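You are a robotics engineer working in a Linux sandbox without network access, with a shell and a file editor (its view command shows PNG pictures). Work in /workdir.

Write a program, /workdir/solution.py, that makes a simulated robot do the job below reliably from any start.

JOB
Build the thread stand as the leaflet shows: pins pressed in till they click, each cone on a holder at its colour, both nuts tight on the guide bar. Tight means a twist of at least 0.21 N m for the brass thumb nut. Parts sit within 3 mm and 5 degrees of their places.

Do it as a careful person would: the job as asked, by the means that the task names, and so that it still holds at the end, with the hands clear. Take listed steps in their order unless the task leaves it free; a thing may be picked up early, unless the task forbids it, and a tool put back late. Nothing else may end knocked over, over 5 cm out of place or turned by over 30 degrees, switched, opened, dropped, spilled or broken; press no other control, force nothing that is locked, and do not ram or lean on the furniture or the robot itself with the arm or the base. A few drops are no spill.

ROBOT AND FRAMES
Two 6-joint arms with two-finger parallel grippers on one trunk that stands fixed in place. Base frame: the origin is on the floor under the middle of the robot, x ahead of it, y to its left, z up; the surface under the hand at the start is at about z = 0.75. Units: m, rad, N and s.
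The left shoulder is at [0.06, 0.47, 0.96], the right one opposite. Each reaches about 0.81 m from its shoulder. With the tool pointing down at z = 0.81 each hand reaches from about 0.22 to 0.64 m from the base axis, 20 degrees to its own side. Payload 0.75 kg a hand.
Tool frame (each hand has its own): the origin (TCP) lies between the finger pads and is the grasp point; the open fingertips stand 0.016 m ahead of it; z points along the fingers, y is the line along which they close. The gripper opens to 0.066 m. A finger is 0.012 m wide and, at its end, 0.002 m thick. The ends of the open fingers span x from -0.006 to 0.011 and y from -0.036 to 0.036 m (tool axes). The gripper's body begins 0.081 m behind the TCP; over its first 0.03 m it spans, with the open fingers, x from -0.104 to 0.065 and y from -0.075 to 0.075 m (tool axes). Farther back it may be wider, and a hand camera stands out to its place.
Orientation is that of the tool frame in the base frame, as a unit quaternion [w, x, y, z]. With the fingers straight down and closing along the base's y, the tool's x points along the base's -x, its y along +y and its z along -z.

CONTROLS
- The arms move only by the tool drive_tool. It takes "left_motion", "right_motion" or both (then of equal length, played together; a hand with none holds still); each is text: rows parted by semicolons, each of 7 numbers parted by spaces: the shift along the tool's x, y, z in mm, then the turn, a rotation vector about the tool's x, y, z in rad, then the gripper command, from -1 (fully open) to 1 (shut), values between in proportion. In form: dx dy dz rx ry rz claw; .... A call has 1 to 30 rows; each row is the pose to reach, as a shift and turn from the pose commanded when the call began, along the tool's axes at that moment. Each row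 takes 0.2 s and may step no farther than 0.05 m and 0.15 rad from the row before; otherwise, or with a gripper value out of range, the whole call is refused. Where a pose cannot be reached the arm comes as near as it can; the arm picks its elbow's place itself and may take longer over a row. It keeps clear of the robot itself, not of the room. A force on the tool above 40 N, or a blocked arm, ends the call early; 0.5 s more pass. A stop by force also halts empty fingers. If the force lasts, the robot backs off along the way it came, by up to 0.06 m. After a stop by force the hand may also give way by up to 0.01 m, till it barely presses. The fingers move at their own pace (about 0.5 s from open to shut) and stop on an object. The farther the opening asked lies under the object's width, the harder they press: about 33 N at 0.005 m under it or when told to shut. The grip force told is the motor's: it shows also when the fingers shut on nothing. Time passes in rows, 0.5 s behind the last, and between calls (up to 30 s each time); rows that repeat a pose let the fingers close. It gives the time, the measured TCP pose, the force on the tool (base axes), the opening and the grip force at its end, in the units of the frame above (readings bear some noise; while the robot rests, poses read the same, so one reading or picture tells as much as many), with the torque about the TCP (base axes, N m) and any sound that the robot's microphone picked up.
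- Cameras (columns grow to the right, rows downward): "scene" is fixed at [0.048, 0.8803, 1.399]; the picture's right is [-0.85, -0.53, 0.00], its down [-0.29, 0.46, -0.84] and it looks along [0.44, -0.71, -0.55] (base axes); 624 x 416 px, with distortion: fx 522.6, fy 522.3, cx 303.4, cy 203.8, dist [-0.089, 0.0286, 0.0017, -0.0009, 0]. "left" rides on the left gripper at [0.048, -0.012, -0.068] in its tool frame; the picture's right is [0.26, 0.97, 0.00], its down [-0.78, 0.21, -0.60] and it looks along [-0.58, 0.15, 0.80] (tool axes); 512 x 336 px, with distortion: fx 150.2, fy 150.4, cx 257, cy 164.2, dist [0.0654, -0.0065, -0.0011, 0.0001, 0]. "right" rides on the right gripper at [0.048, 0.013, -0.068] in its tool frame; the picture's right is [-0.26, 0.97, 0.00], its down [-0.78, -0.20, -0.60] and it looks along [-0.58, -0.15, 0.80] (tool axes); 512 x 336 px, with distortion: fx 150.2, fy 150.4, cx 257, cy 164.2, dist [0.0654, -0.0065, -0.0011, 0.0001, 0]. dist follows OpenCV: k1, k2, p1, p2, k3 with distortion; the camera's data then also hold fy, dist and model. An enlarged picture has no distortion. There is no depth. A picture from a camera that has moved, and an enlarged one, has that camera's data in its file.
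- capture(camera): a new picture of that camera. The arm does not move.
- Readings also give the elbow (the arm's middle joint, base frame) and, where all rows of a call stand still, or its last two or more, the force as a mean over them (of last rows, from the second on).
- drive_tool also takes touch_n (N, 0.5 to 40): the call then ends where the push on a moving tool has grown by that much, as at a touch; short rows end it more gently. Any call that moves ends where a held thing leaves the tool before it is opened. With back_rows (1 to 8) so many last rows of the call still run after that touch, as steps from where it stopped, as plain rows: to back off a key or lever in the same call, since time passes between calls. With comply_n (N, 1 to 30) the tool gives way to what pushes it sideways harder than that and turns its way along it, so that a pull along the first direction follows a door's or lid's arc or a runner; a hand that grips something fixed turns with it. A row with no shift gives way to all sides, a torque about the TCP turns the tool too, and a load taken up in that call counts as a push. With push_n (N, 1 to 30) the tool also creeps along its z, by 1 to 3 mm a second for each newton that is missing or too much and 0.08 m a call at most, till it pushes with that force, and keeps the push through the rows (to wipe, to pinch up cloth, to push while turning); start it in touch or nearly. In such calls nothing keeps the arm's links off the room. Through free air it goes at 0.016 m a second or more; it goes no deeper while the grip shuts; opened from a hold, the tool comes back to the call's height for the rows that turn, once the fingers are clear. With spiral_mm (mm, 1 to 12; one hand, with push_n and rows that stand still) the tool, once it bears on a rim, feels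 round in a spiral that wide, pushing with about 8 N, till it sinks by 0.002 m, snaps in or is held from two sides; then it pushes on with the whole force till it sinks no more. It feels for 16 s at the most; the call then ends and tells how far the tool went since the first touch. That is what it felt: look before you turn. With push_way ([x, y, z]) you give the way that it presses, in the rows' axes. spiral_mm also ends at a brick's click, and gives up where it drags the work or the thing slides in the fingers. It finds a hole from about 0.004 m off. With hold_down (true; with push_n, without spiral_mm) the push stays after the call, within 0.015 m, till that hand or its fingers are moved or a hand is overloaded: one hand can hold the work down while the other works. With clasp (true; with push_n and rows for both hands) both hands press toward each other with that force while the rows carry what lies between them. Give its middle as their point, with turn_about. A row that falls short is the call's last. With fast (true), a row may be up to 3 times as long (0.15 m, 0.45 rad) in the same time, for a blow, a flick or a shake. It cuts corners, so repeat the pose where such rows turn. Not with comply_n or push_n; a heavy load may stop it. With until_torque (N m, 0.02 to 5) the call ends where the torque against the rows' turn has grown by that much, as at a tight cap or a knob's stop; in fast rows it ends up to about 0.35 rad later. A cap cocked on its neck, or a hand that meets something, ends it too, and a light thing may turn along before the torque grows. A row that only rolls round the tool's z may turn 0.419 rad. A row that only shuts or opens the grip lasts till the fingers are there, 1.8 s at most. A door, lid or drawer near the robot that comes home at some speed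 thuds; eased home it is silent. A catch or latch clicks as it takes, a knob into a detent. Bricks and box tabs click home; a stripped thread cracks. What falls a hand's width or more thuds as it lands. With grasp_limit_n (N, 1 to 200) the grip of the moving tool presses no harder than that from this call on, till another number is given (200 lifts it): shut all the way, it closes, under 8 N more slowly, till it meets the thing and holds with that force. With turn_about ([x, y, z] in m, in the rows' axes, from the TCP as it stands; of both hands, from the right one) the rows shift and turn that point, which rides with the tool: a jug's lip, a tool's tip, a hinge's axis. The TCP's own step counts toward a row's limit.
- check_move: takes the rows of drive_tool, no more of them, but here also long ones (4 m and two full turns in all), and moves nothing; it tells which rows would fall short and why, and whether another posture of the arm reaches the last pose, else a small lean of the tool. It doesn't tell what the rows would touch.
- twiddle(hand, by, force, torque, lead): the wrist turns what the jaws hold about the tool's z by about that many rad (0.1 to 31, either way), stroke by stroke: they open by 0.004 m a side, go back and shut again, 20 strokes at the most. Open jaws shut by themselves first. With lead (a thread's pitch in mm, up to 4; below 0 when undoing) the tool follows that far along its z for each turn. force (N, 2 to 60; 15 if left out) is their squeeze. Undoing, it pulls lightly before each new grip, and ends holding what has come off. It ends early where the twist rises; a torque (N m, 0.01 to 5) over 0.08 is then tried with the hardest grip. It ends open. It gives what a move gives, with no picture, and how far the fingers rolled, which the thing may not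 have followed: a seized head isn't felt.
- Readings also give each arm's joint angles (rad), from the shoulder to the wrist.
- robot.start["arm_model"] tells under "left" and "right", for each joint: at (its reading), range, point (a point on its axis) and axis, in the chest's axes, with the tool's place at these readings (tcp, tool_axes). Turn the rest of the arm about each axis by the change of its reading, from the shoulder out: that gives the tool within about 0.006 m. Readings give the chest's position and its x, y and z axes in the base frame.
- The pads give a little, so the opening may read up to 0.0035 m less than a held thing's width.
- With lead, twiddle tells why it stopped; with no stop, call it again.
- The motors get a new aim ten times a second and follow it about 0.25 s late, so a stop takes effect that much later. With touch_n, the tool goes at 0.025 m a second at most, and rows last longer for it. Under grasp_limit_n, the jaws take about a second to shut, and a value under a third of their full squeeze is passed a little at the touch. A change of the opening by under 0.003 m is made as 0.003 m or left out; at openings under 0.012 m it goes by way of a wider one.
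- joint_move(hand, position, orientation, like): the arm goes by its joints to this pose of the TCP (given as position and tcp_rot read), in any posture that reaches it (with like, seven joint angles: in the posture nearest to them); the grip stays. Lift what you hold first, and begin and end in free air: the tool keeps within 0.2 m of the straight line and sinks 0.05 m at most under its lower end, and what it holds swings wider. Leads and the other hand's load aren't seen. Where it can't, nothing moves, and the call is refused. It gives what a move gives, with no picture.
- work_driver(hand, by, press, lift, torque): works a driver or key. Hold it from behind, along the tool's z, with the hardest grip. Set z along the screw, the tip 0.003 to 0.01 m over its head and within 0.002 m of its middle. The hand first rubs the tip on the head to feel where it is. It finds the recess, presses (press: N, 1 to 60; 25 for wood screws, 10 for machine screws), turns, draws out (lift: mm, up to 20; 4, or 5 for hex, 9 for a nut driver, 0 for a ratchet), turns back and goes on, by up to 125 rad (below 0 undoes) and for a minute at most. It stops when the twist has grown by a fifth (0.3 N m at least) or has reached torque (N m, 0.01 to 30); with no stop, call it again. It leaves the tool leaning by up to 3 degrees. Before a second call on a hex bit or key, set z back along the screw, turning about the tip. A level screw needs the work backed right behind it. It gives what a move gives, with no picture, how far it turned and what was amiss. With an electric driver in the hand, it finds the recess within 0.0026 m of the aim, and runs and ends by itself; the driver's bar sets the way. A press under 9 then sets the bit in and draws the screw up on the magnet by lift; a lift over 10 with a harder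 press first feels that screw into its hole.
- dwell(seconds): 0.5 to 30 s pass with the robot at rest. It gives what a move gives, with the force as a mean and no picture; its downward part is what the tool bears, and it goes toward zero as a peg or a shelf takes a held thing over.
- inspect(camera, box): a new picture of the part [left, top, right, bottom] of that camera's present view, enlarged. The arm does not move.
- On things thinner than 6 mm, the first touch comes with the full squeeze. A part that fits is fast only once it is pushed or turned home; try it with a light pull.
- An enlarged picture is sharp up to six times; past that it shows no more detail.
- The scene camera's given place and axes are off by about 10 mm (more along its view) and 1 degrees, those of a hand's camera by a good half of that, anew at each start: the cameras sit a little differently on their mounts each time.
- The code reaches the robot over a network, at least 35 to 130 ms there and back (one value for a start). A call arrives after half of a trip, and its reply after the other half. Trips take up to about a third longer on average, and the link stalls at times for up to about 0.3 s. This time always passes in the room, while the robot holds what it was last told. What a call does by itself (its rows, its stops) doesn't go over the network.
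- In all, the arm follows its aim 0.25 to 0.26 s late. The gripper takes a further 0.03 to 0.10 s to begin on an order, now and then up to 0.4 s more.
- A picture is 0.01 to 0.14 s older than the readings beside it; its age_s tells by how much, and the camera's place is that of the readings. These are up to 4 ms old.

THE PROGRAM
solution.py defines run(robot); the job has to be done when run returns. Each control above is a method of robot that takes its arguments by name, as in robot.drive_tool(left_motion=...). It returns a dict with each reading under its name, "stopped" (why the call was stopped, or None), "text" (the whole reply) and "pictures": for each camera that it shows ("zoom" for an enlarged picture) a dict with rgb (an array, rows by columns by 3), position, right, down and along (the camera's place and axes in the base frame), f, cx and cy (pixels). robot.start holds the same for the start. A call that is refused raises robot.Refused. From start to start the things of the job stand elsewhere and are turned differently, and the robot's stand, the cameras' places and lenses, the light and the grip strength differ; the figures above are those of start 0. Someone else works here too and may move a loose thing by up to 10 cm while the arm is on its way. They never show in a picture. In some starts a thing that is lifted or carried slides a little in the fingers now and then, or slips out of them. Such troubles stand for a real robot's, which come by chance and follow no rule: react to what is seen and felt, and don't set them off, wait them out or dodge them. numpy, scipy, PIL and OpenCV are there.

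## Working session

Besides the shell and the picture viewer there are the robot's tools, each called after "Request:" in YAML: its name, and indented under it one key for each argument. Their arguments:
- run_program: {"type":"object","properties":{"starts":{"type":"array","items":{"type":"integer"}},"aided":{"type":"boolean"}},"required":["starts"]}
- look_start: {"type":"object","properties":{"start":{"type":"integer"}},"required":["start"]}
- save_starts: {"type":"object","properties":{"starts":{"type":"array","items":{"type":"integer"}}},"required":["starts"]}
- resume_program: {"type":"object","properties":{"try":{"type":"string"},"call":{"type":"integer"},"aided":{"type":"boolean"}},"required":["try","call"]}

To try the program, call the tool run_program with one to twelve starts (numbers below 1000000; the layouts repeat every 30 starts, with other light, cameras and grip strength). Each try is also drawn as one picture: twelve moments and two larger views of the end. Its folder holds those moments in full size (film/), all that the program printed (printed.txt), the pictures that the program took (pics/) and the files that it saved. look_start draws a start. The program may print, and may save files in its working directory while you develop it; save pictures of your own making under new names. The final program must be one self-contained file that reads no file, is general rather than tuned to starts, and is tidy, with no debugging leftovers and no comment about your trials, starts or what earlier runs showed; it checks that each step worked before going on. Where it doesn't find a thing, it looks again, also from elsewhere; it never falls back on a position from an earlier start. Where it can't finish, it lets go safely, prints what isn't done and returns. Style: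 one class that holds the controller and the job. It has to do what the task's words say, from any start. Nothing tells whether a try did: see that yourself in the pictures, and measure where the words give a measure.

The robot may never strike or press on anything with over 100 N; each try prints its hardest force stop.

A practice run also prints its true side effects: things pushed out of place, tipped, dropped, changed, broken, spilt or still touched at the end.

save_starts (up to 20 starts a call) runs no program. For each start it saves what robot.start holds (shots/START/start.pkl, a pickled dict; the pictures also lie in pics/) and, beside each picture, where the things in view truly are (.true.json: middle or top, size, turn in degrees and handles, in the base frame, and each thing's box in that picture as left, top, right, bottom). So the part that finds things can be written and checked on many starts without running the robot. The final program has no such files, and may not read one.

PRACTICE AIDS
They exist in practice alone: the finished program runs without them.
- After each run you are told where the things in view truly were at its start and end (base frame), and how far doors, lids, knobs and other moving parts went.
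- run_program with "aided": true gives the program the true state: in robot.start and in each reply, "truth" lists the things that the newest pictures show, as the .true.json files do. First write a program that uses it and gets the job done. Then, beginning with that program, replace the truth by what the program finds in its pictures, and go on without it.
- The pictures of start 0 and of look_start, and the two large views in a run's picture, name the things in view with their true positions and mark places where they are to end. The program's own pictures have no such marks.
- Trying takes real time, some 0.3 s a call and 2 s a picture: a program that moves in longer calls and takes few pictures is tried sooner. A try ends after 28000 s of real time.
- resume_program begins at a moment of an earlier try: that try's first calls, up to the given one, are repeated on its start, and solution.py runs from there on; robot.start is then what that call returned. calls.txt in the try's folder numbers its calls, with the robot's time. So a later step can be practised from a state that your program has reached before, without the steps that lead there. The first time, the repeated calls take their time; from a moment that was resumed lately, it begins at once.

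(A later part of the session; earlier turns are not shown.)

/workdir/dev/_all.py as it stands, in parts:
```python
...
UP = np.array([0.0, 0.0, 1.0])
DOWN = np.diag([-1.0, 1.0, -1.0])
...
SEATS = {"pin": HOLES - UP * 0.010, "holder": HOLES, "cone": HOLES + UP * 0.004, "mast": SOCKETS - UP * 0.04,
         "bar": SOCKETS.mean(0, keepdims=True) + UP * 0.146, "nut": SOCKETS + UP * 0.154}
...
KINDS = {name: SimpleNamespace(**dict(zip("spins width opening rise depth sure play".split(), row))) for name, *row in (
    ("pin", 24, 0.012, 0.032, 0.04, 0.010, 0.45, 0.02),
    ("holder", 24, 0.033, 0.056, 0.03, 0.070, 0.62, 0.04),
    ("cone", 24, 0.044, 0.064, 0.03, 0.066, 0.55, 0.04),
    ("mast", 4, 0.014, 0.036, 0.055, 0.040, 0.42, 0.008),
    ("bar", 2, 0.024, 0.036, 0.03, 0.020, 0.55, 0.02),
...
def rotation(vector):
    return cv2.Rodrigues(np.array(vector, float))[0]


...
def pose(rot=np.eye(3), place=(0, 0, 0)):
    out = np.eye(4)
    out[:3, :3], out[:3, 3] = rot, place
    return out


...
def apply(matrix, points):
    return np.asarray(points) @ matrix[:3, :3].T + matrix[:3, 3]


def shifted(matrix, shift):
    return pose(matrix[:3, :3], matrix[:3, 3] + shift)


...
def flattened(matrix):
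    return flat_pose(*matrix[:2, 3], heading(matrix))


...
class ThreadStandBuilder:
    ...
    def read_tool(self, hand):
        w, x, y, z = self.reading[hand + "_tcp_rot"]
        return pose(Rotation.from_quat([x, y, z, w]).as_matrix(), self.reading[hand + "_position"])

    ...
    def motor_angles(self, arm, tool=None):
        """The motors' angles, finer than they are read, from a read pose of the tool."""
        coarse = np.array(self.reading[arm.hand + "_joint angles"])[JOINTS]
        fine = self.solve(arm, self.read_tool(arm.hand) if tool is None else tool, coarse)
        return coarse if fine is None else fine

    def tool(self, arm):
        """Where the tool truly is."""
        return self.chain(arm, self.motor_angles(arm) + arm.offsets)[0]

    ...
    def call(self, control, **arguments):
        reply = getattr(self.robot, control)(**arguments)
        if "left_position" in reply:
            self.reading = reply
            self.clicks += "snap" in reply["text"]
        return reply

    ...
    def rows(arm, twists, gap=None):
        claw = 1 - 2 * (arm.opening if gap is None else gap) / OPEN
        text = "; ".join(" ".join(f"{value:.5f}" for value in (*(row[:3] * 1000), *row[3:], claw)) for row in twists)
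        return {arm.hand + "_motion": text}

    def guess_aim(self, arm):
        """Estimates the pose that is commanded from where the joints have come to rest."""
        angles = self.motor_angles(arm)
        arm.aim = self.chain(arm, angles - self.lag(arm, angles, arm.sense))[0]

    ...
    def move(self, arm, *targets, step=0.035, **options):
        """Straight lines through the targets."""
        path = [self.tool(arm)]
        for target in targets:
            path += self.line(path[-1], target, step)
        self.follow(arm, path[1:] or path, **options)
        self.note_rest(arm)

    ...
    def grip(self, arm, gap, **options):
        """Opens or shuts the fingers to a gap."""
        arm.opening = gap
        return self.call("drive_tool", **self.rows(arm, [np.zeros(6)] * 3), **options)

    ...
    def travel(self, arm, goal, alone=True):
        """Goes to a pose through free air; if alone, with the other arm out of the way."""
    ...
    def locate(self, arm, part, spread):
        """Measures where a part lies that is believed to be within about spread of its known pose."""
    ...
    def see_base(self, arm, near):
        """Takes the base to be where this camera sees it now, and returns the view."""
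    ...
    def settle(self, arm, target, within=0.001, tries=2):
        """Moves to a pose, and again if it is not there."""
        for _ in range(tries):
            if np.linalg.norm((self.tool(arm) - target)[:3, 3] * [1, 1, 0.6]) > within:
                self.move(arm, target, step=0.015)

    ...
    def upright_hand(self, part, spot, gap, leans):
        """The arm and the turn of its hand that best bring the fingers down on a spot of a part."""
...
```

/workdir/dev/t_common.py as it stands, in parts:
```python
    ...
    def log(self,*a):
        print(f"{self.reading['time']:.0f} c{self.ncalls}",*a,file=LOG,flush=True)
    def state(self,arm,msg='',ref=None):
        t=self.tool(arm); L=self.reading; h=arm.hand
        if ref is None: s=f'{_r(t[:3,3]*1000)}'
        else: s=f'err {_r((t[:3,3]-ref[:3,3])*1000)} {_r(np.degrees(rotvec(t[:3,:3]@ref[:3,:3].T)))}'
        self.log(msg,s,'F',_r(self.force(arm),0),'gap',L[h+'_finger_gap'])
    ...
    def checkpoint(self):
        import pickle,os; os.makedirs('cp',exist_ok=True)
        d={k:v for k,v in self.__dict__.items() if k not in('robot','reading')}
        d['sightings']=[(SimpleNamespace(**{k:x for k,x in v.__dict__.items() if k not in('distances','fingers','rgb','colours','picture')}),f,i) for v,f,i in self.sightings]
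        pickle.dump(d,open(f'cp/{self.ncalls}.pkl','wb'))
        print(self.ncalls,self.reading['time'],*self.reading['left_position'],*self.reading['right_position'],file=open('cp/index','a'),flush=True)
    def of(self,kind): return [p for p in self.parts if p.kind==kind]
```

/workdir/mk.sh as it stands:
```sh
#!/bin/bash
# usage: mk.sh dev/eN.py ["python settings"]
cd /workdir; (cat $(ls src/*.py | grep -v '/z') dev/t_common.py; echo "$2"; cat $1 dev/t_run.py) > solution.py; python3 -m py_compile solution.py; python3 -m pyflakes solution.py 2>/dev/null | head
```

```bash
cd /workdir && cat src/a2_shapes.py | sed -n 1,110p
```

```text
# -------------------------------------------------------------------- shapes of the parts

def make_shape(profile, rings=(), spacing=0.004):
    """A solid from its sections (z, half width, squareness[, half length]) in mm, foot first.

    rings are circles (x, z, radius, facing up or down) on its flat faces.
    """
    table = np.array([(*row, row[1])[:4] if len(row) > 2 else (*row, 0, row[1]) for row in profile], float)
    z, half_y, square, half_x = (table * [0.001, 0.001, 1, 0.001]).T
    angle = np.arange(32) * np.pi / 16
    circle = np.c_[np.cos(angle), np.sin(angle)]
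    outline = np.where(square[:, None, None] > 0, circle / np.abs(circle).max(1)[:, None], circle)
    grid = np.dstack([outline * np.c_[half_x, half_y][:, None], np.tile(z[:, None], 32)])
    ahead = np.roll(grid, -1, 1)
    faces = unit(np.cross(ahead[:-1] - grid[1:], ahead[1:] - grid[:-1]))
    capped = np.concatenate([np.tile(-UP, (1, 32, 1)), faces, np.tile(UP, (1, 32, 1))])
    segments = np.vstack([np.dstack([grid, ahead, capped[:-1], capped[1:]]).reshape(-1, 12),
                          np.dstack([grid[:-1], grid[1:], np.roll(faces, 1, 1), faces]).reshape(-1, 12)])
    edges = []
    for a, b, one, other in segments.reshape(-1, 4, 3):
        count = int(np.ceil(np.linalg.norm(b - a) / spacing))
        if count and one @ other < 0.9999:
            edge = line_edge(a, b, count, 0.5 / count)
            edges.append(np.c_[edge, np.tile(np.r_[one, other, np.linalg.norm(b - a) / count], (count, 1))])
    for x, height, radius, facing in rings:
        edge = ring_edge(np.array([x, 0, height]) / 1000, radius / 1000, 24)
        edges.append(np.c_[edge, np.tile(np.r_[facing * UP, -facing * UP * 1e-3, radius / 3800], (24, 1))])
    return SimpleNamespace(z=z + 1e-7 * np.arange(len(z)), half_x=half_x, half_y=half_y, square=square,
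                           height=z[-1], edges=np.vstack(edges), grid=grid)


def inside(shape, points, skin):
    """Whether points, in the shape's frame, lie deeper in it than skin."""
    x, y, z = np.moveaxis(points, -1, 0)
    deep = np.ones(z.shape, bool)
    for level in (z - skin, z + skin):
        u = np.abs(x) / np.maximum(np.interp(level, shape.z, shape.half_x, 0, 0) - skin, 1e-9)
        v = np.abs(y) / np.maximum(np.interp(level, shape.z, shape.half_y, 0, 0) - skin, 1e-9)
        deep &= np.where(np.interp(level, shape.z, shape.square) > 0.5, np.maximum(u, v), np.hypot(u, v)) < 1
    return deep


def visible_edges(shape, place, eye):
    """The outlines and sharp edges of a shape at a place as seen from eye, and the length of each."""
    edges = shape.edges
    sight = unit(apply(inverse(place), eye) - edges[:, :3])
    one, other = (sight * edges[:, 6:9]).sum(1) > 0, (sight * edges[:, 9:12]).sum(1) > 0
    sharp = (edges[:, 6:9] * edges[:, 9:12]).sum(1) < 0.78
    painted = np.linalg.norm(edges[:, 9:12], axis=1) < 0.5
    keep = np.where(painted, one, (one != other) | (sharp & one))
    edges, sight = edges[keep], sight[keep]
    steps = np.geomspace(0.0006, 0.12, 30)
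    clear = ~inside(shape, edges[:, None, :3] + sight[:, None] * steps[:, None], 0.0002).any(1)
    return moved_edge(place, edges[clear, :6]), edges[clear, 12]


SHAPES = {
    "pin": make_shape([(0, 2.3), (1.2, 3.5), (10, 3.5), (10, 6), (75.7, 6), (80, 4)], spacing=0.002),
    "holder": make_shape([(0, 30), (4, 30), (4, 19.8), (39.5, 16.6), (43, 14)], [(0, 43, 6.45, 1), (0, 0, 6.45, -1)]),
    "cone": make_shape([(0, 26.7), (9, 24.2), (11.3, 27.3), (21, 27.2), (95.8, 18.5), (95.8, 14.9), (106, 13.8)],
                       [(0, 106, 11.3, 1), (0, 0, 24, -1)]),
    "mast": make_shape([(0, 7, 1), (185.8, 7, 1), (185.8, 3), (204.5, 3), (206, 2.15)]),
    "bar": make_shape([(0, 12, 1, 150), (8, 12, 1, 150)],
                      [(x, 8, 4, 1) for x in (-135, 135)] + [(x, 8, 7, 1) for x in (-99, -33, 33, 99)], 0.008),
    "stud": make_shape([(-12, 3), (-1.5, 3), (0, 2.15)], spacing=0.001),
    "nut": make_shape([(0, 8), (5.2, 8), (7.6, 13.7), (16.4, 13.7), (17.5, 12.7)],
                      [(0, 17.5, 3.3, 1), (0, 0, 3.3, -1)], 0.002),
}


# -------------------------------------------------------------------- fitting shapes to pictures

def finger_mask(view):
    """The pixels that the gripper's own fingers cover."""
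    mask = np.zeros(view.rgb.shape[:2], np.uint8)
    outline = np.array(FINGER) / 1000
    for side in (-1, 1):
        points = apply(view.tool, (outline + [0, view.gap / 2, 0]) * [1, side, 1])
        hull = cv2.convexHull(np.clip(project(view, points), -5000, 5000).astype(np.int32))
        cv2.fillConvexPoly(mask, hull, 1)
    return mask


def edge_distances(view):
    """For each of 8 directions, how many pixels it is to the nearest edge that runs that way."""
    if not hasattr(view, "distances"):
        smooth = cv2.GaussianBlur(view.rgb, (0, 0), 1.1)
        gx, gy = (cv2.Sobel(smooth, cv2.CV_32F, k, 1 - k) for k in (1, 0))
        xx, yy, xy = ((a * b).sum(2) for a, b in ((gx, gx), (gy, gy), (gx, gy)))
        angle, size = 0.5 * np.arctan2(2 * xy, xx - yy), 4 * np.sqrt(xx + yy)
        floor = max(np.percentile(size, 25), 6)
        edges = cv2.Canny((size * np.cos(angle)).astype(np.int16), (size * np.sin(angle)).astype(np.int16),
                          2.5 * floor, 5 * floor, L2gradient=True) > 0
        view.noise = floor / 32
        view.distances = np.array([
            cv2.distanceTransform((~(edges & (np.cos(2 * angle - k * np.pi / 4) > 0.77))).astype(np.uint8),
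                                  cv2.DIST_L2, 3) for k in range(8)])
    return view.distances


def unhidden(view, points, balls):
    """Which points a view shows, past the fingers and the balls."""
    eye, pixels = view.pose[:3, 3], project(view, points)
    if not hasattr(view, "fingers"):
        view.fingers = finger_mask(view)
    keep = in_picture(view, pixels) & (apply(inverse(view.pose), points)[:, 2] > 0.02)
    keep[keep] = view.fingers[tuple(pixels[keep, ::-1].astype(int).T)] == 0
    if len(balls):
```

```bash
cd /workdir && cat > dev/e_nut.py <<'E'
def roll(s,arm,turn,step=0.4,**o):
    count=int(np.ceil(abs(turn)/step)); tw=[np.r_[0,0,0,0,0,turn*(k+1)/count] for k in range(count)]
    if arm.aim is None: s.guess_aim(arm)
    q0=s.motor_angles(arm)[5]
    r=s.call('drive_tool',**s.rows(arm,tw),**o)
    done=-arm.side*(s.motor_angles(arm)[5]-q0)
    arm.aim=arm.aim@pose(rotation(UP*turn)) if not r['stopped'] else None
    s.state(arm,f'  roll {turn:.2f} done {done:.2f} q6 {s.motor_angles(arm)[5]:.2f} M {r[arm.hand+"_moment"]} {r["stopped"]}')
    return r,done
def main(s,R,Lf):
    part=[p for p in s.of('nut') if p.seat==0][0]; seat=pose(place=SEATS['nut'][0])
    arm,rot=s.upright_hand(part, apply(s.base @ seat, UP * 0.025), KINDS["nut"].opening, (0,))
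    arm.opening=0.038
    s.travel(arm, pose(rot, part.pose[:3, 3] + UP * 0.055))
    s.see_base(arm, part.pose[:3, 3]); s.locate(arm,part,0.002)
    for stroke in range(12):
        roll(s,arm,-2.7+arm.side*s.motor_angles(arm)[5])
        s.locate(arm,part,0.002)
        target=pose(flattened(s.tool(arm)@pose(DOWN))[:3,:3]@DOWN,part.pose[:3,3]+UP*0.0225)
        s.move(arm,target,step=0.015); s.settle(arm,target)
        s.grip(arm,0,grasp_limit_n=8)
        r,d=roll(s,arm,5.4,until_torque=0.06)
        s.log('gripforce',r[arm.hand+'_gripper_force'])
        s.grip(arm,0.038)
        if r['stopped']: break
    s.checkpoint()
    roll(s,arm,-2.7+arm.side*s.motor_angles(arm)[5])
    s.see_base(arm, part.pose[:3, 3]); s.locate(arm,part,0.002)
    target=pose(flattened(s.tool(arm)@pose(DOWN))[:3,:3]@DOWN,part.pose[:3,3]+UP*0.0225)
    s.move(arm,target,step=0.015); s.settle(arm,target)
    s.grip(arm,0,grasp_limit_n=200)
    for k in range(3):
        r,d=roll(s,arm,1.2,step=0.04,until_torque=0.25)
        r2=s.call('dwell',seconds=0.5); s.log('M',r2[arm.hand+'_moment'])
        if r['stopped']: break
    s.grip(arm,0.038); r2=s.call('dwell',seconds=0.5); s.log('M',r2[arm.hand+'_moment'])
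    s.see_base(arm, part.pose[:3, 3]); s.locate(arm,part,0.002)
    s.move(arm,shifted(s.tool(arm),UP*0.04))
E
./mk.sh dev/e_nut.py; cat runs/040_start48/cp/index
```

```text
613 904.9 0.3702 0.4201 1.0782 0.3164 -0.2033 0.9803
639 933.4 0.3701 0.4201 1.0784 0.3204 -0.0663 1.0067
660 960.1 0.3701 0.4202 1.0785 0.3116 0.0573 1.0331
670 1039.7 0.3184 0.0602 1.0553 0.3657 -0.4171 1.0789
691 1184.0 0.3202 0.0626 1.0568 0.3656 -0.4173 1.0792
713 1330.4 0.3196 0.062 1.0056 0.3656 -0.4173 1.0792
736 1360.7 0.3715 0.4173 1.0758 0.3246 -0.2024 1.0281
767 1627.5 0.3708 0.4175 1.0774 0.3701 -0.4159 1.0794
```

Request:
resume_program:
  try: "040_start48"
  call: 660

```text
start 48: the program ran to its end; ended at 1086 s after 69 calls; force stops 0; side effects: none; picture: runs/041_start48/film.png
truly, at the start (base frame, m): thread stand base middle [0.391, -0.046, 0.778], turned -89.0 degrees; cone holder middle [0.24, 0.175, 0.779], turned -90.0 degrees; red thread cone middle [0.347, 0.267, 0.811], turned -46.0 degrees; cone holder middle [0.32, 0.175, 0.779], turned -90.0 degrees; yellow thread cone middle [0.24, 0.265, 0.811], turned -90.0 degrees; cone holder middle [0.4, 0.175, 0.779], turned -90.0 degrees; green thread cone middle [0.516, 0.32, 0.807], turned 74.0 degrees; cone holder middle [0.517, 0.168, 0.779], turned -2.0 degrees; blue thread cone middle [0.244, 0.367, 0.803], turned 16.0 degrees; square mast middle [0.323, -0.5, 0.861], turned -96.0 degrees; square mast middle [0.316, -0.563, 0.861], turned -96.0 degrees; thread guide bar middle [0.224, -0.425, 0.772], turned -96.0 degrees; spool pin middle [0.343, -0.305, 0.8], turned -96.0 degrees; spool pin middle [0.339, -0.349, 0.8], turned -96.0 degrees; spool pin middle [0.334, -0.394,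 0.8], turned -96.0 degrees; spool pin middle [0.329, -0.439, 0.8], turned -96.0 degrees
truly, at the end (base frame, m): thread stand base middle [0.276, -0.071, 0.778], turned -88.0 degrees; cone holder middle [0.258, 0.036, 0.787], turned -3.0 degrees; red thread cone middle [0.258, 0.038, 0.823], turned -91.0 degrees; cone holder middle [0.268, -0.179, 0.787], turned -8.0 degrees; yellow thread cone middle [0.262, -0.035, 0.823], turned -115.0 degrees; cone holder middle [0.262, -0.035, 0.787], turned -162.0 degrees; green thread cone middle [0.264, -0.107, 0.823], turned -45.0 degrees; cone holder middle [0.264, -0.107, 0.787], turned -35.0 degrees; blue thread cone middle [0.266, -0.178, 0.823], turned 80.0 degrees; square mast middle [0.317, 0.066, 0.869], turned 91.0 degrees; square mast middle [0.328, -0.203, 0.869], turned -88.0 degrees; thread guide bar middle [0.322, -0.069, 0.956], turned -88.0 degrees; spool pin middle [0.258, 0.037, 0.796], turned -120.0 degrees; brass thumb nut middle [0.317, 0.066, 0.968], turned -129.0 degrees; brass thumb nut middle [0.276, -0.44, 0.766], turned -96.0 degrees; thread cone board middle [0.36, 0.22, 0.754], turned -90.0 degrees
resume ('040_start48', 660)
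done [4, 4, 4, 2, 1, 0] wall 307 cpu 2 sim 1085.6
```

```bash
cd /workdir && cut -c1-230 runs/041_start48/log.txt
```

```text
964 c661     travel right [0.370 -0.420 1.080] [6 17 0] err [-1.6 -0.4 0.1] [-0.2 -0.1 -0.0] F [6 1 2] gap 0.0461
969 c662     travel left [0.316 0.065 1.021] [-90 -0 0] err [1.0 -1.1 2.2] [-0.1 -0.4 0.1] F [6 -9 2] gap 0.0376
969 c663       #268 base n 74 sh 0.82 mv [-0.4 0.6 -0.1 0.3 -0.0 -0.1]
969 c664       #269 nut [314.9 66.4 965.7] ax [-0.1 -0.2] yaw -133 sh 0.89 n 167 st 0.6 mv [-0.9 0.4 -0.3]
972 c665   roll -3.30 done -3.29 q6 2.69 M [-0.12, -0.06, -0.01] None [316.3 65.4 1022.0] F [2 -1 -1] gap 0.0376
972 c666       #270 nut [314.7 68.7 965.7] ax [-0.3 0.5] yaw -133 sh 0.84 n 157 st 1.8 mv [-0.2 2.2 0.0]
973 c667     move err [0.4 0.2 0.7] [-0.5 -0.2 -0.1] F [3 -5 0] gap 0.0376
975 c668     grip [314.3 69.8 989.4] F [2 -4 0] gap 0.0276
980 c669   roll 5.40 done 5.38 q6 -2.70 M [-0.13, -0.03, 0.03] None [314.1 69.3 989.8] F [1 -3 -1] gap 0.0257
980 c669 gripforce 5.3
982 c670     grip [314.2 69.1 989.7] F [4 -6 1] gap 0.0377
985 c671   roll -5.41 done -5.41 q6 2.70 M [0.06, 0.11, 0.0] None [314.6 70.2 990.4] F [2 -4 -0] gap 0.0377
985 c672       #271 nut [314.9 68.3 964.8] ax [-0.4 0.8] yaw -132 sh 0.88 n 166 st 0.9 mv [0.2 -0.3 -0.9]
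986 c673     move err [0.9 -0.1 0.6] [-0.1 0.1 0.1] F [-4 8 -4] gap 0.0377
988 c674     grip [315.5 67.8 987.9] F [-3 4 -1] gap 0.0262
994 c675   roll 5.40 done 5.39 q6 -2.69 M [0.15, 0.03, 0.01] None [315.6 66.2 987.4] F [2 -1 3] gap 0.026
994 c675 gripforce 7.2
995 c676     grip [315.6 66.3 987.3] F [-0 -0 1] gap 0.038
998 c677   roll -5.40 done -5.39 q6 2.69 M [0.01, 0.02, 0.0] None [315.5 66.2 987.0] F [-2 2 -0] gap 0.038
998 c678       #272 nut [314.7 68.1 963.9] ax [-0.5 0.6] yaw -133 sh 0.87 n 166 st 0.7 mv [-0.2 -0.2 -0.9]
1000 c679     move err [0.0 -0.4 1.1] [0.0 -0.0 0.2] F [6 -8 1] gap 0.038
1002 c680     grip [314.8 68.1 987.6] F [5 -8 1] gap 0.027
1008 c681   roll 5.40 done 5.39 q6 -2.69 M [0.02, 0.02, 0.05] None [313.9 67.9 987.1] F [4 -6 -0] gap 0.027
1008 c681 gripforce 8.2
1009 c682     grip [314.1 67.7 987.1] F [5 -8 2] gap 0.038
1012 c683   roll -5.40 done -5.40 q6 2.69 M [0.12, 0.05, -0.02] None [313.6 68.5 987.1] F [3 -5 0] gap 0.038
1012 c684       #273 nut [314.8 67.9 963.1] ax [-0.5 0.7] yaw -133 sh 0.87 n 164 st 0.5 mv [0.1 -0.2 -0.8]
1013 c685     move err [1.4 -0.2 -0.2] [-0.2 0.1 -0.3] F [-5 8 -2] gap 0.038
1014 c686     move err [-0.3 0.2 -0.1] [0.2 -0.0 -0.2] F [4 -4 1] gap 0.038
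1016 c687     grip [314.2 68.1 985.5] F [3 -4 0] gap 0.0275
1020 c688   roll 5.40 done 5.39 q6 -2.70 M [-0.08, -0.16, 0.01] None [313.5 68.1 985.7] F [1 -1 -0] gap 0.0275
1020 c688 gripforce 8.1
1021 c689     grip [313.5 68.1 985.8] F [1 -2 -1] gap 0.0385
1025 c690   roll -5.40 done -5.39 q6 2.69 M [0.02, -0.01, -0.02] None [313.1 68.7 986.2] F [0 -0 -1] gap 0.0385
1025 c691       #274 nut [314.8 68.4 962.3] ax [-0.5 0.8] yaw -133 sh 0.86 n 161 st 0.7 mv [0.0 0.5 -0.8]
1026 c692     move err [-0.9 -0.8 1.3] [-0.1 -0.1 0.2] F [3 -6 2] gap 0.0385
1026 c693     move err [-0.1 -0.5 -0.7] [-0.1 -0.0 0.1] F [-1 1 1] gap 0.0385
1028 c694     grip [315.0 68.5 982.6] F [-0 0 2] gap 0.0275
1034 c695   roll 5.40 done 5.39 q6 -2.71 M [0.07, 0.04, 0.04] None [315.0 68.4 981.6] F [3 -3 4] gap 0.0275
1034 c695 gripforce 8.4
1036 c696     grip [315.3 69.4 980.3] F [3 -4 2] gap 0.0385
1039 c697   roll -5.42 done -5.41 q6 2.69 M [-0.17, -0.03, 0.03] None [314.2 70.1 980.5] F [-2 3 -2] gap 0.0385
1039 c698       #275 nut [314.4 68.6 961.2] ax [-0.3 0.8] yaw -134 sh 0.87 n 163 st 0.9 mv [-0.4 0.2 -1.1]
1040 c699     move err [-0.1 -0.6 0.7] [0.0 -0.2 0.0] F [1 0 -3] gap 0.0385
1042 c700     grip [314.3 66.0 987.1] F [2 -4 -1] gap 0.0266
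1047 c701   roll 5.40 done 5.39 q6 -2.69 M [0.15, 0.15, -0.02] None [315.3 66.7 988.7] F [4 -5 -0] gap 0.0256
1047 c701 gripforce 8.4
1049 c702     grip [315.3 66.8 989.0] F [2 -3 -2] gap 0.0376
1052 c703   roll -5.39 done -5.38 q6 2.69 M [-0.03, 0.03, -0.01] None [315.8 66.0 990.8] F [1 -3 -0] gap 0.0376
1052 c704       #276 nut [314.8 68.3 960.3] ax [-0.4 0.7] yaw -133 sh 0.85 n 160 st 0.7 mv [0.4 -0.4 -0.9]
1053 c705     move err [-0.5 -1.1 -1.1] [0.1 -0.1 0.2] F [-1 -0 0] gap 0.0376
1054 c706     move err [-0.6 0.7 -0.7] [0.2 0.3 0.2] F [4 -7 -0] gap 0.0376
1056 c707     grip [314.2 69.4 982.9] F [5 -8 1] gap 0.0266
1061 c708   roll 5.40 done 5.39 q6 -2.71 M [-0.11, -0.05, 0.04] None [313.8 69.5 983.0] F [2 -4 1] gap 0.0265
1061 c708 gripforce 8.4
1062 c709     grip [313.9 69.7 983.1] F [4 -6 -0] gap 0.0374
1066 c710   roll -5.41 done -5.40 q6 2.69 M [-0.01, -0.01, -0.02] None [314.0 70.0 983.7] F [3 -5 0] gap 0.0374
1066 c711       #277 nut [314.5 68.6 959.6] ax [-0.4 0.8] yaw -134 sh 0.88 n 166 st 0.8 mv [-0.3 0.4 -0.7]
1067 c712     move err [0.9 0.3 -0.1] [-0.3 -0.2 0.2] F [0 -0 3] gap 0.0374
1069 c713     grip [314.3 69.8 978.5] F [-1 2 1] gap 0.0271
1070 c714    reply drive_tool ['stopped in row 3 (left hand): the torque grew by the amount asked; the commanded pose is now the measured one']
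1070 c714   roll 5.40 done 0.46 q6 2.24 M [-0.02, -0.06, 0.02] stopped in row 3 (left hand): the torque grew by the amount asked; the commanded pose is now the measured one [314.2 69.5 978.6] F [-0 -0 1] gap 0.0265
1070 c714 gripforce 6.7
1071 c715     grip [315.3 69.0 978.7] F [1 -2 1] gap 0.0385
1072 c716   roll -0.46 done -0.45 q6 2.69 M [-0.03, 0.03, 0.0] None [315.4 69.3 978.6] F [-0 -0 1] gap 0.0385
1072 c717       #278 base n 43 sh 0.83 mv [0.5 -0.7 0.2 -0.1 -0.0 0.3]
1072 c718       #279 nut [314.5 68.2 959.5] ax [-0.3 0.9] yaw -134 sh 0.87 n 158 st 0.9 mv [-0.6 -0.9 -0.4]
1074 c719     move err [-0.9 -0.3 8.1] [-0.7 0.0 -0.0] F [0 -1 -4] gap 0.0385
1074 c720     move err [1.0 -0.1 -1.4] [-0.1 0.1 -0.0] F [0 -2 2] gap 0.0385
1075 c721     move err [-0.2 0.3 -0.4] [0.3 -0.3 0.0] F [5 -8 2] gap 0.0385
1076 c722     grip [314.0 68.5 982.1] F [5 -8 0] gap 0.027
1081 c723    reply drive_tool ['stopped in row 13 (left hand): the torque grew by the amount asked; the commanded pose is now the measured one']
1081 c723   roll 1.20 done 0.45 q6 2.25 M [-0.08, -0.19, 0.02] stopped in row 13 (left hand): the torque grew by the amount asked; the commanded pose is now the measured one [314.5 69.1 982.3] F [-1 4 1] gap 0.0251
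1082 c724 M [-0.08, -0.17, -0.01]
1083 c725     grip [314.4 69.1 982.3] F [-1 1 -1] gap 0.0382
1084 c726 M [-0.02, -0.09, -0.01]
1084 c727       #280 base n 25 sh 0.86 mv [-0.1 0.1 0.1 -0.0 0.0 -0.1]
1084 c728       #281 nut [315.1 68.1 959.6] ax [-0.2 1.0] yaw -135 sh 0.80 n 150 st 0.7 mv [0.6 0.3 0.2]
1086 c729     move err [0.7 -1.3 -4.2] [-0.1 -0.1 -0.1] F [-4 6 -3] gap 0.0382
```

```bash
cd /workdir && cat runs/041_start48/cp/index && python3 - <<'E'
s=open('dev/e_nut.py').read()
head=s[:s.index('def main')]
open('dev/e_nut2.py','w').write(head+'''def main(s,R,Lf):
    part=[p for p in s.of('nut') if p.seat==0][0]; arm=Lf
    arm.aim=s.read_tool('left')
    s.locate(arm,part,0.002)
    target=pose(flattened(s.tool(arm)@pose(DOWN))[:3,:3]@DOWN,part.pose[:3,3]+UP*0.0225)
    s.move(arm,target,step=0.015); s.settle(arm,target)
    s.grip(arm,0,grasp_limit_n=200)
    s.log('gripforce',s.reading['left_gripper_force'])
    for k in range(30):
        r,d=roll(s,arm,0.05,step=0.03)
        if abs(r['left_moment'][2])>0.42: break
    r2=s.call('dwell',seconds=2); s.log('M',r2['text'])
    s.grip(arm,0.038); r2=s.call('dwell',seconds=0.5); s.log('M',r2[arm.hand+'_moment'])
    s.see_base(arm, part.pose[:3, 3]); s.locate(arm,part,0.002)
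    s.move(arm,shifted(s.tool(arm),UP*0.04))
''')
E
./mk.sh dev/e_nut2.py
```

```text
715 1071.4 0.3159 0.0644 0.9756 0.3658 -0.4172 1.0787
729 1085.6 0.3158 0.063 1.015 0.3658 -0.4172 1.0788
```

Request:
resume_program:
  try: "041_start48"
  call: 715

```text
start 48: the program ran to its end; ended at 1087 s after 16 calls; force stops 0; side effects: none; picture: runs/042_start48/film.png
truly, at the start (base frame, m): thread stand base middle [0.391, -0.046, 0.778], turned -89.0 degrees; cone holder middle [0.24, 0.175, 0.779], turned -90.0 degrees; red thread cone middle [0.347, 0.267, 0.811], turned -46.0 degrees; cone holder middle [0.32, 0.175, 0.779], turned -90.0 degrees; yellow thread cone middle [0.24, 0.265, 0.811], turned -90.0 degrees; cone holder middle [0.4, 0.175, 0.779], turned -90.0 degrees; green thread cone middle [0.516, 0.32, 0.807], turned 74.0 degrees; cone holder middle [0.517, 0.168, 0.779], turned -2.0 degrees; blue thread cone middle [0.244, 0.367, 0.803], turned 16.0 degrees; square mast middle [0.323, -0.5, 0.861], turned -96.0 degrees; square mast middle [0.316, -0.563, 0.861], turned -96.0 degrees; thread guide bar middle [0.224, -0.425, 0.772], turned -96.0 degrees; spool pin middle [0.343, -0.305, 0.8], turned -96.0 degrees; spool pin middle [0.339, -0.349, 0.8], turned -96.0 degrees; spool pin middle [0.334, -0.394, 0.8], turned -96.0 degrees; spool pin middle [0.329, -0.439, 0.8], turned -96.0 degrees
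truly, at the end (base frame, m): thread stand base middle [0.276, -0.07, 0.778], turned -88.0 degrees; cone holder middle [0.258, 0.036, 0.787], turned -3.0 degrees; red thread cone middle [0.258, 0.038, 0.823], turned -91.0 degrees; cone holder middle [0.268, -0.179, 0.787], turned -8.0 degrees; yellow thread cone middle [0.262, -0.035, 0.823], turned -115.0 degrees; cone holder middle [0.262, -0.035, 0.787], turned -162.0 degrees; green thread cone middle [0.264, -0.107, 0.823], turned -45.0 degrees; cone holder middle [0.264, -0.107, 0.787], turned -35.0 degrees; blue thread cone middle [0.266, -0.178, 0.823], turned 80.0 degrees; square mast middle [0.317, 0.066, 0.869], turned 91.0 degrees; square mast middle [0.328, -0.203, 0.869], turned -88.0 degrees; thread guide bar middle [0.322, -0.069, 0.956], turned -87.0 degrees; spool pin middle [0.258, 0.037, 0.796], turned -120.0 degrees; brass thumb nut middle [0.317, 0.066, 0.968], turned -136.0 degrees; brass thumb nut middle [0.276, -0.44, 0.766], turned -96.0 degrees; thread cone board middle [0.36, 0.22, 0.754], turned -90.0 degrees
resume ('041_start48', 715)
done [4, 4, 4, 2, 1, 0] wall 44 cpu 1 sim 1087.0
```

```bash
cd /workdir && cut -c1-230 runs/042_start48/log.txt | grep -v '^right_\|^chest'; grep -n "nut" runs/04[012]_start48/printed.txt | head
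```

```text
1071 c716       #278 nut [315.3 68.3 959.4] ax [-0.3 1.2] yaw -134 sh 0.80 n 151 st 0.8 mv [0.8 -0.3 -0.2]
1072 c717     move err [1.5 0.2 3.2] [-0.4 0.2 0.1] F [-2 3 -2] gap 0.0385
1073 c718     move err [1.4 -0.3 1.0] [-0.3 -0.2 0.1] F [3 -5 2] gap 0.0385
1074 c719     move err [-0.0 -0.0 -0.5] [0.1 -0.1 0.3] F [2 -2 0] gap 0.0385
1076 c720     grip [314.5 68.2 981.4] F [2 -4 0] gap 0.0254
1076 c720 gripforce 28.8
1076 c721   roll 0.05 done 0.03 q6 2.22 M [-0.35, -0.21, 0.28] None [314.4 68.5 981.4] F [0 -0 0] gap 0.0254
1078 c722   roll 0.05 done 0.04 q6 2.18 M [-0.11, -0.28, 0.31] None [314.4 68.6 981.5] F [2 -4 -0] gap 0.0254
1078 c723   roll 0.05 done 0.04 q6 2.14 M [-0.22, -0.12, 0.37] None [314.3 68.7 981.6] F [0 -2 0] gap 0.0254
1080 c724   roll 0.05 done 0.05 q6 2.09 M [-0.23, -0.11, 0.41] None [314.4 68.8 981.6] F [0 -3 0] gap 0.0254
1080 c725   roll 0.05 done 0.04 q6 2.05 M [-0.17, -0.1, 0.46] None [314.3 68.9 981.6] F [0 -1 -0] gap 0.0254
1083 c726 M time: 1083.0
left_position: [0.3149, 0.0643, 0.9785]
left_tcp_rot: [-0.003, -0.492, 0.87, -0.005]
left_ft_force: [0.6, -2.0, -1.2]
left_mean force: [-0.07, -0.88, 0.11]
left_moment: [-0.21, -0.11, 0.36]
left_finger_gap: 0.0254
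left_gripper_force: 29.1
left_joint angles: [1.007, 0.428, 0.0, 1.244, 0.009, 1.459, 2.035]
left_elbow: [0.156, 0.319, 1.2082]
1084 c727     grip [314.3 69.6 981.4] F [-0 0 -1] gap 0.0385
1086 c728 M [0.13, 0.03, 0.0]
1086 c729       #279 base n 32 sh 0.82 mv [0.6 -0.8 0.1 -0.2 0.0 0.0]
1086 c730       #280 nut [315.1 67.8 959.4] ax [0.0 1.3] yaw -135 sh 0.84 n 158 st 1.1 mv [-0.9 -0.9 -0.1]
1087 c731     move err [-0.7 0.5 10.7] [-0.9 -0.6 -0.1] F [-2 4 -3] gap 0.0385
```

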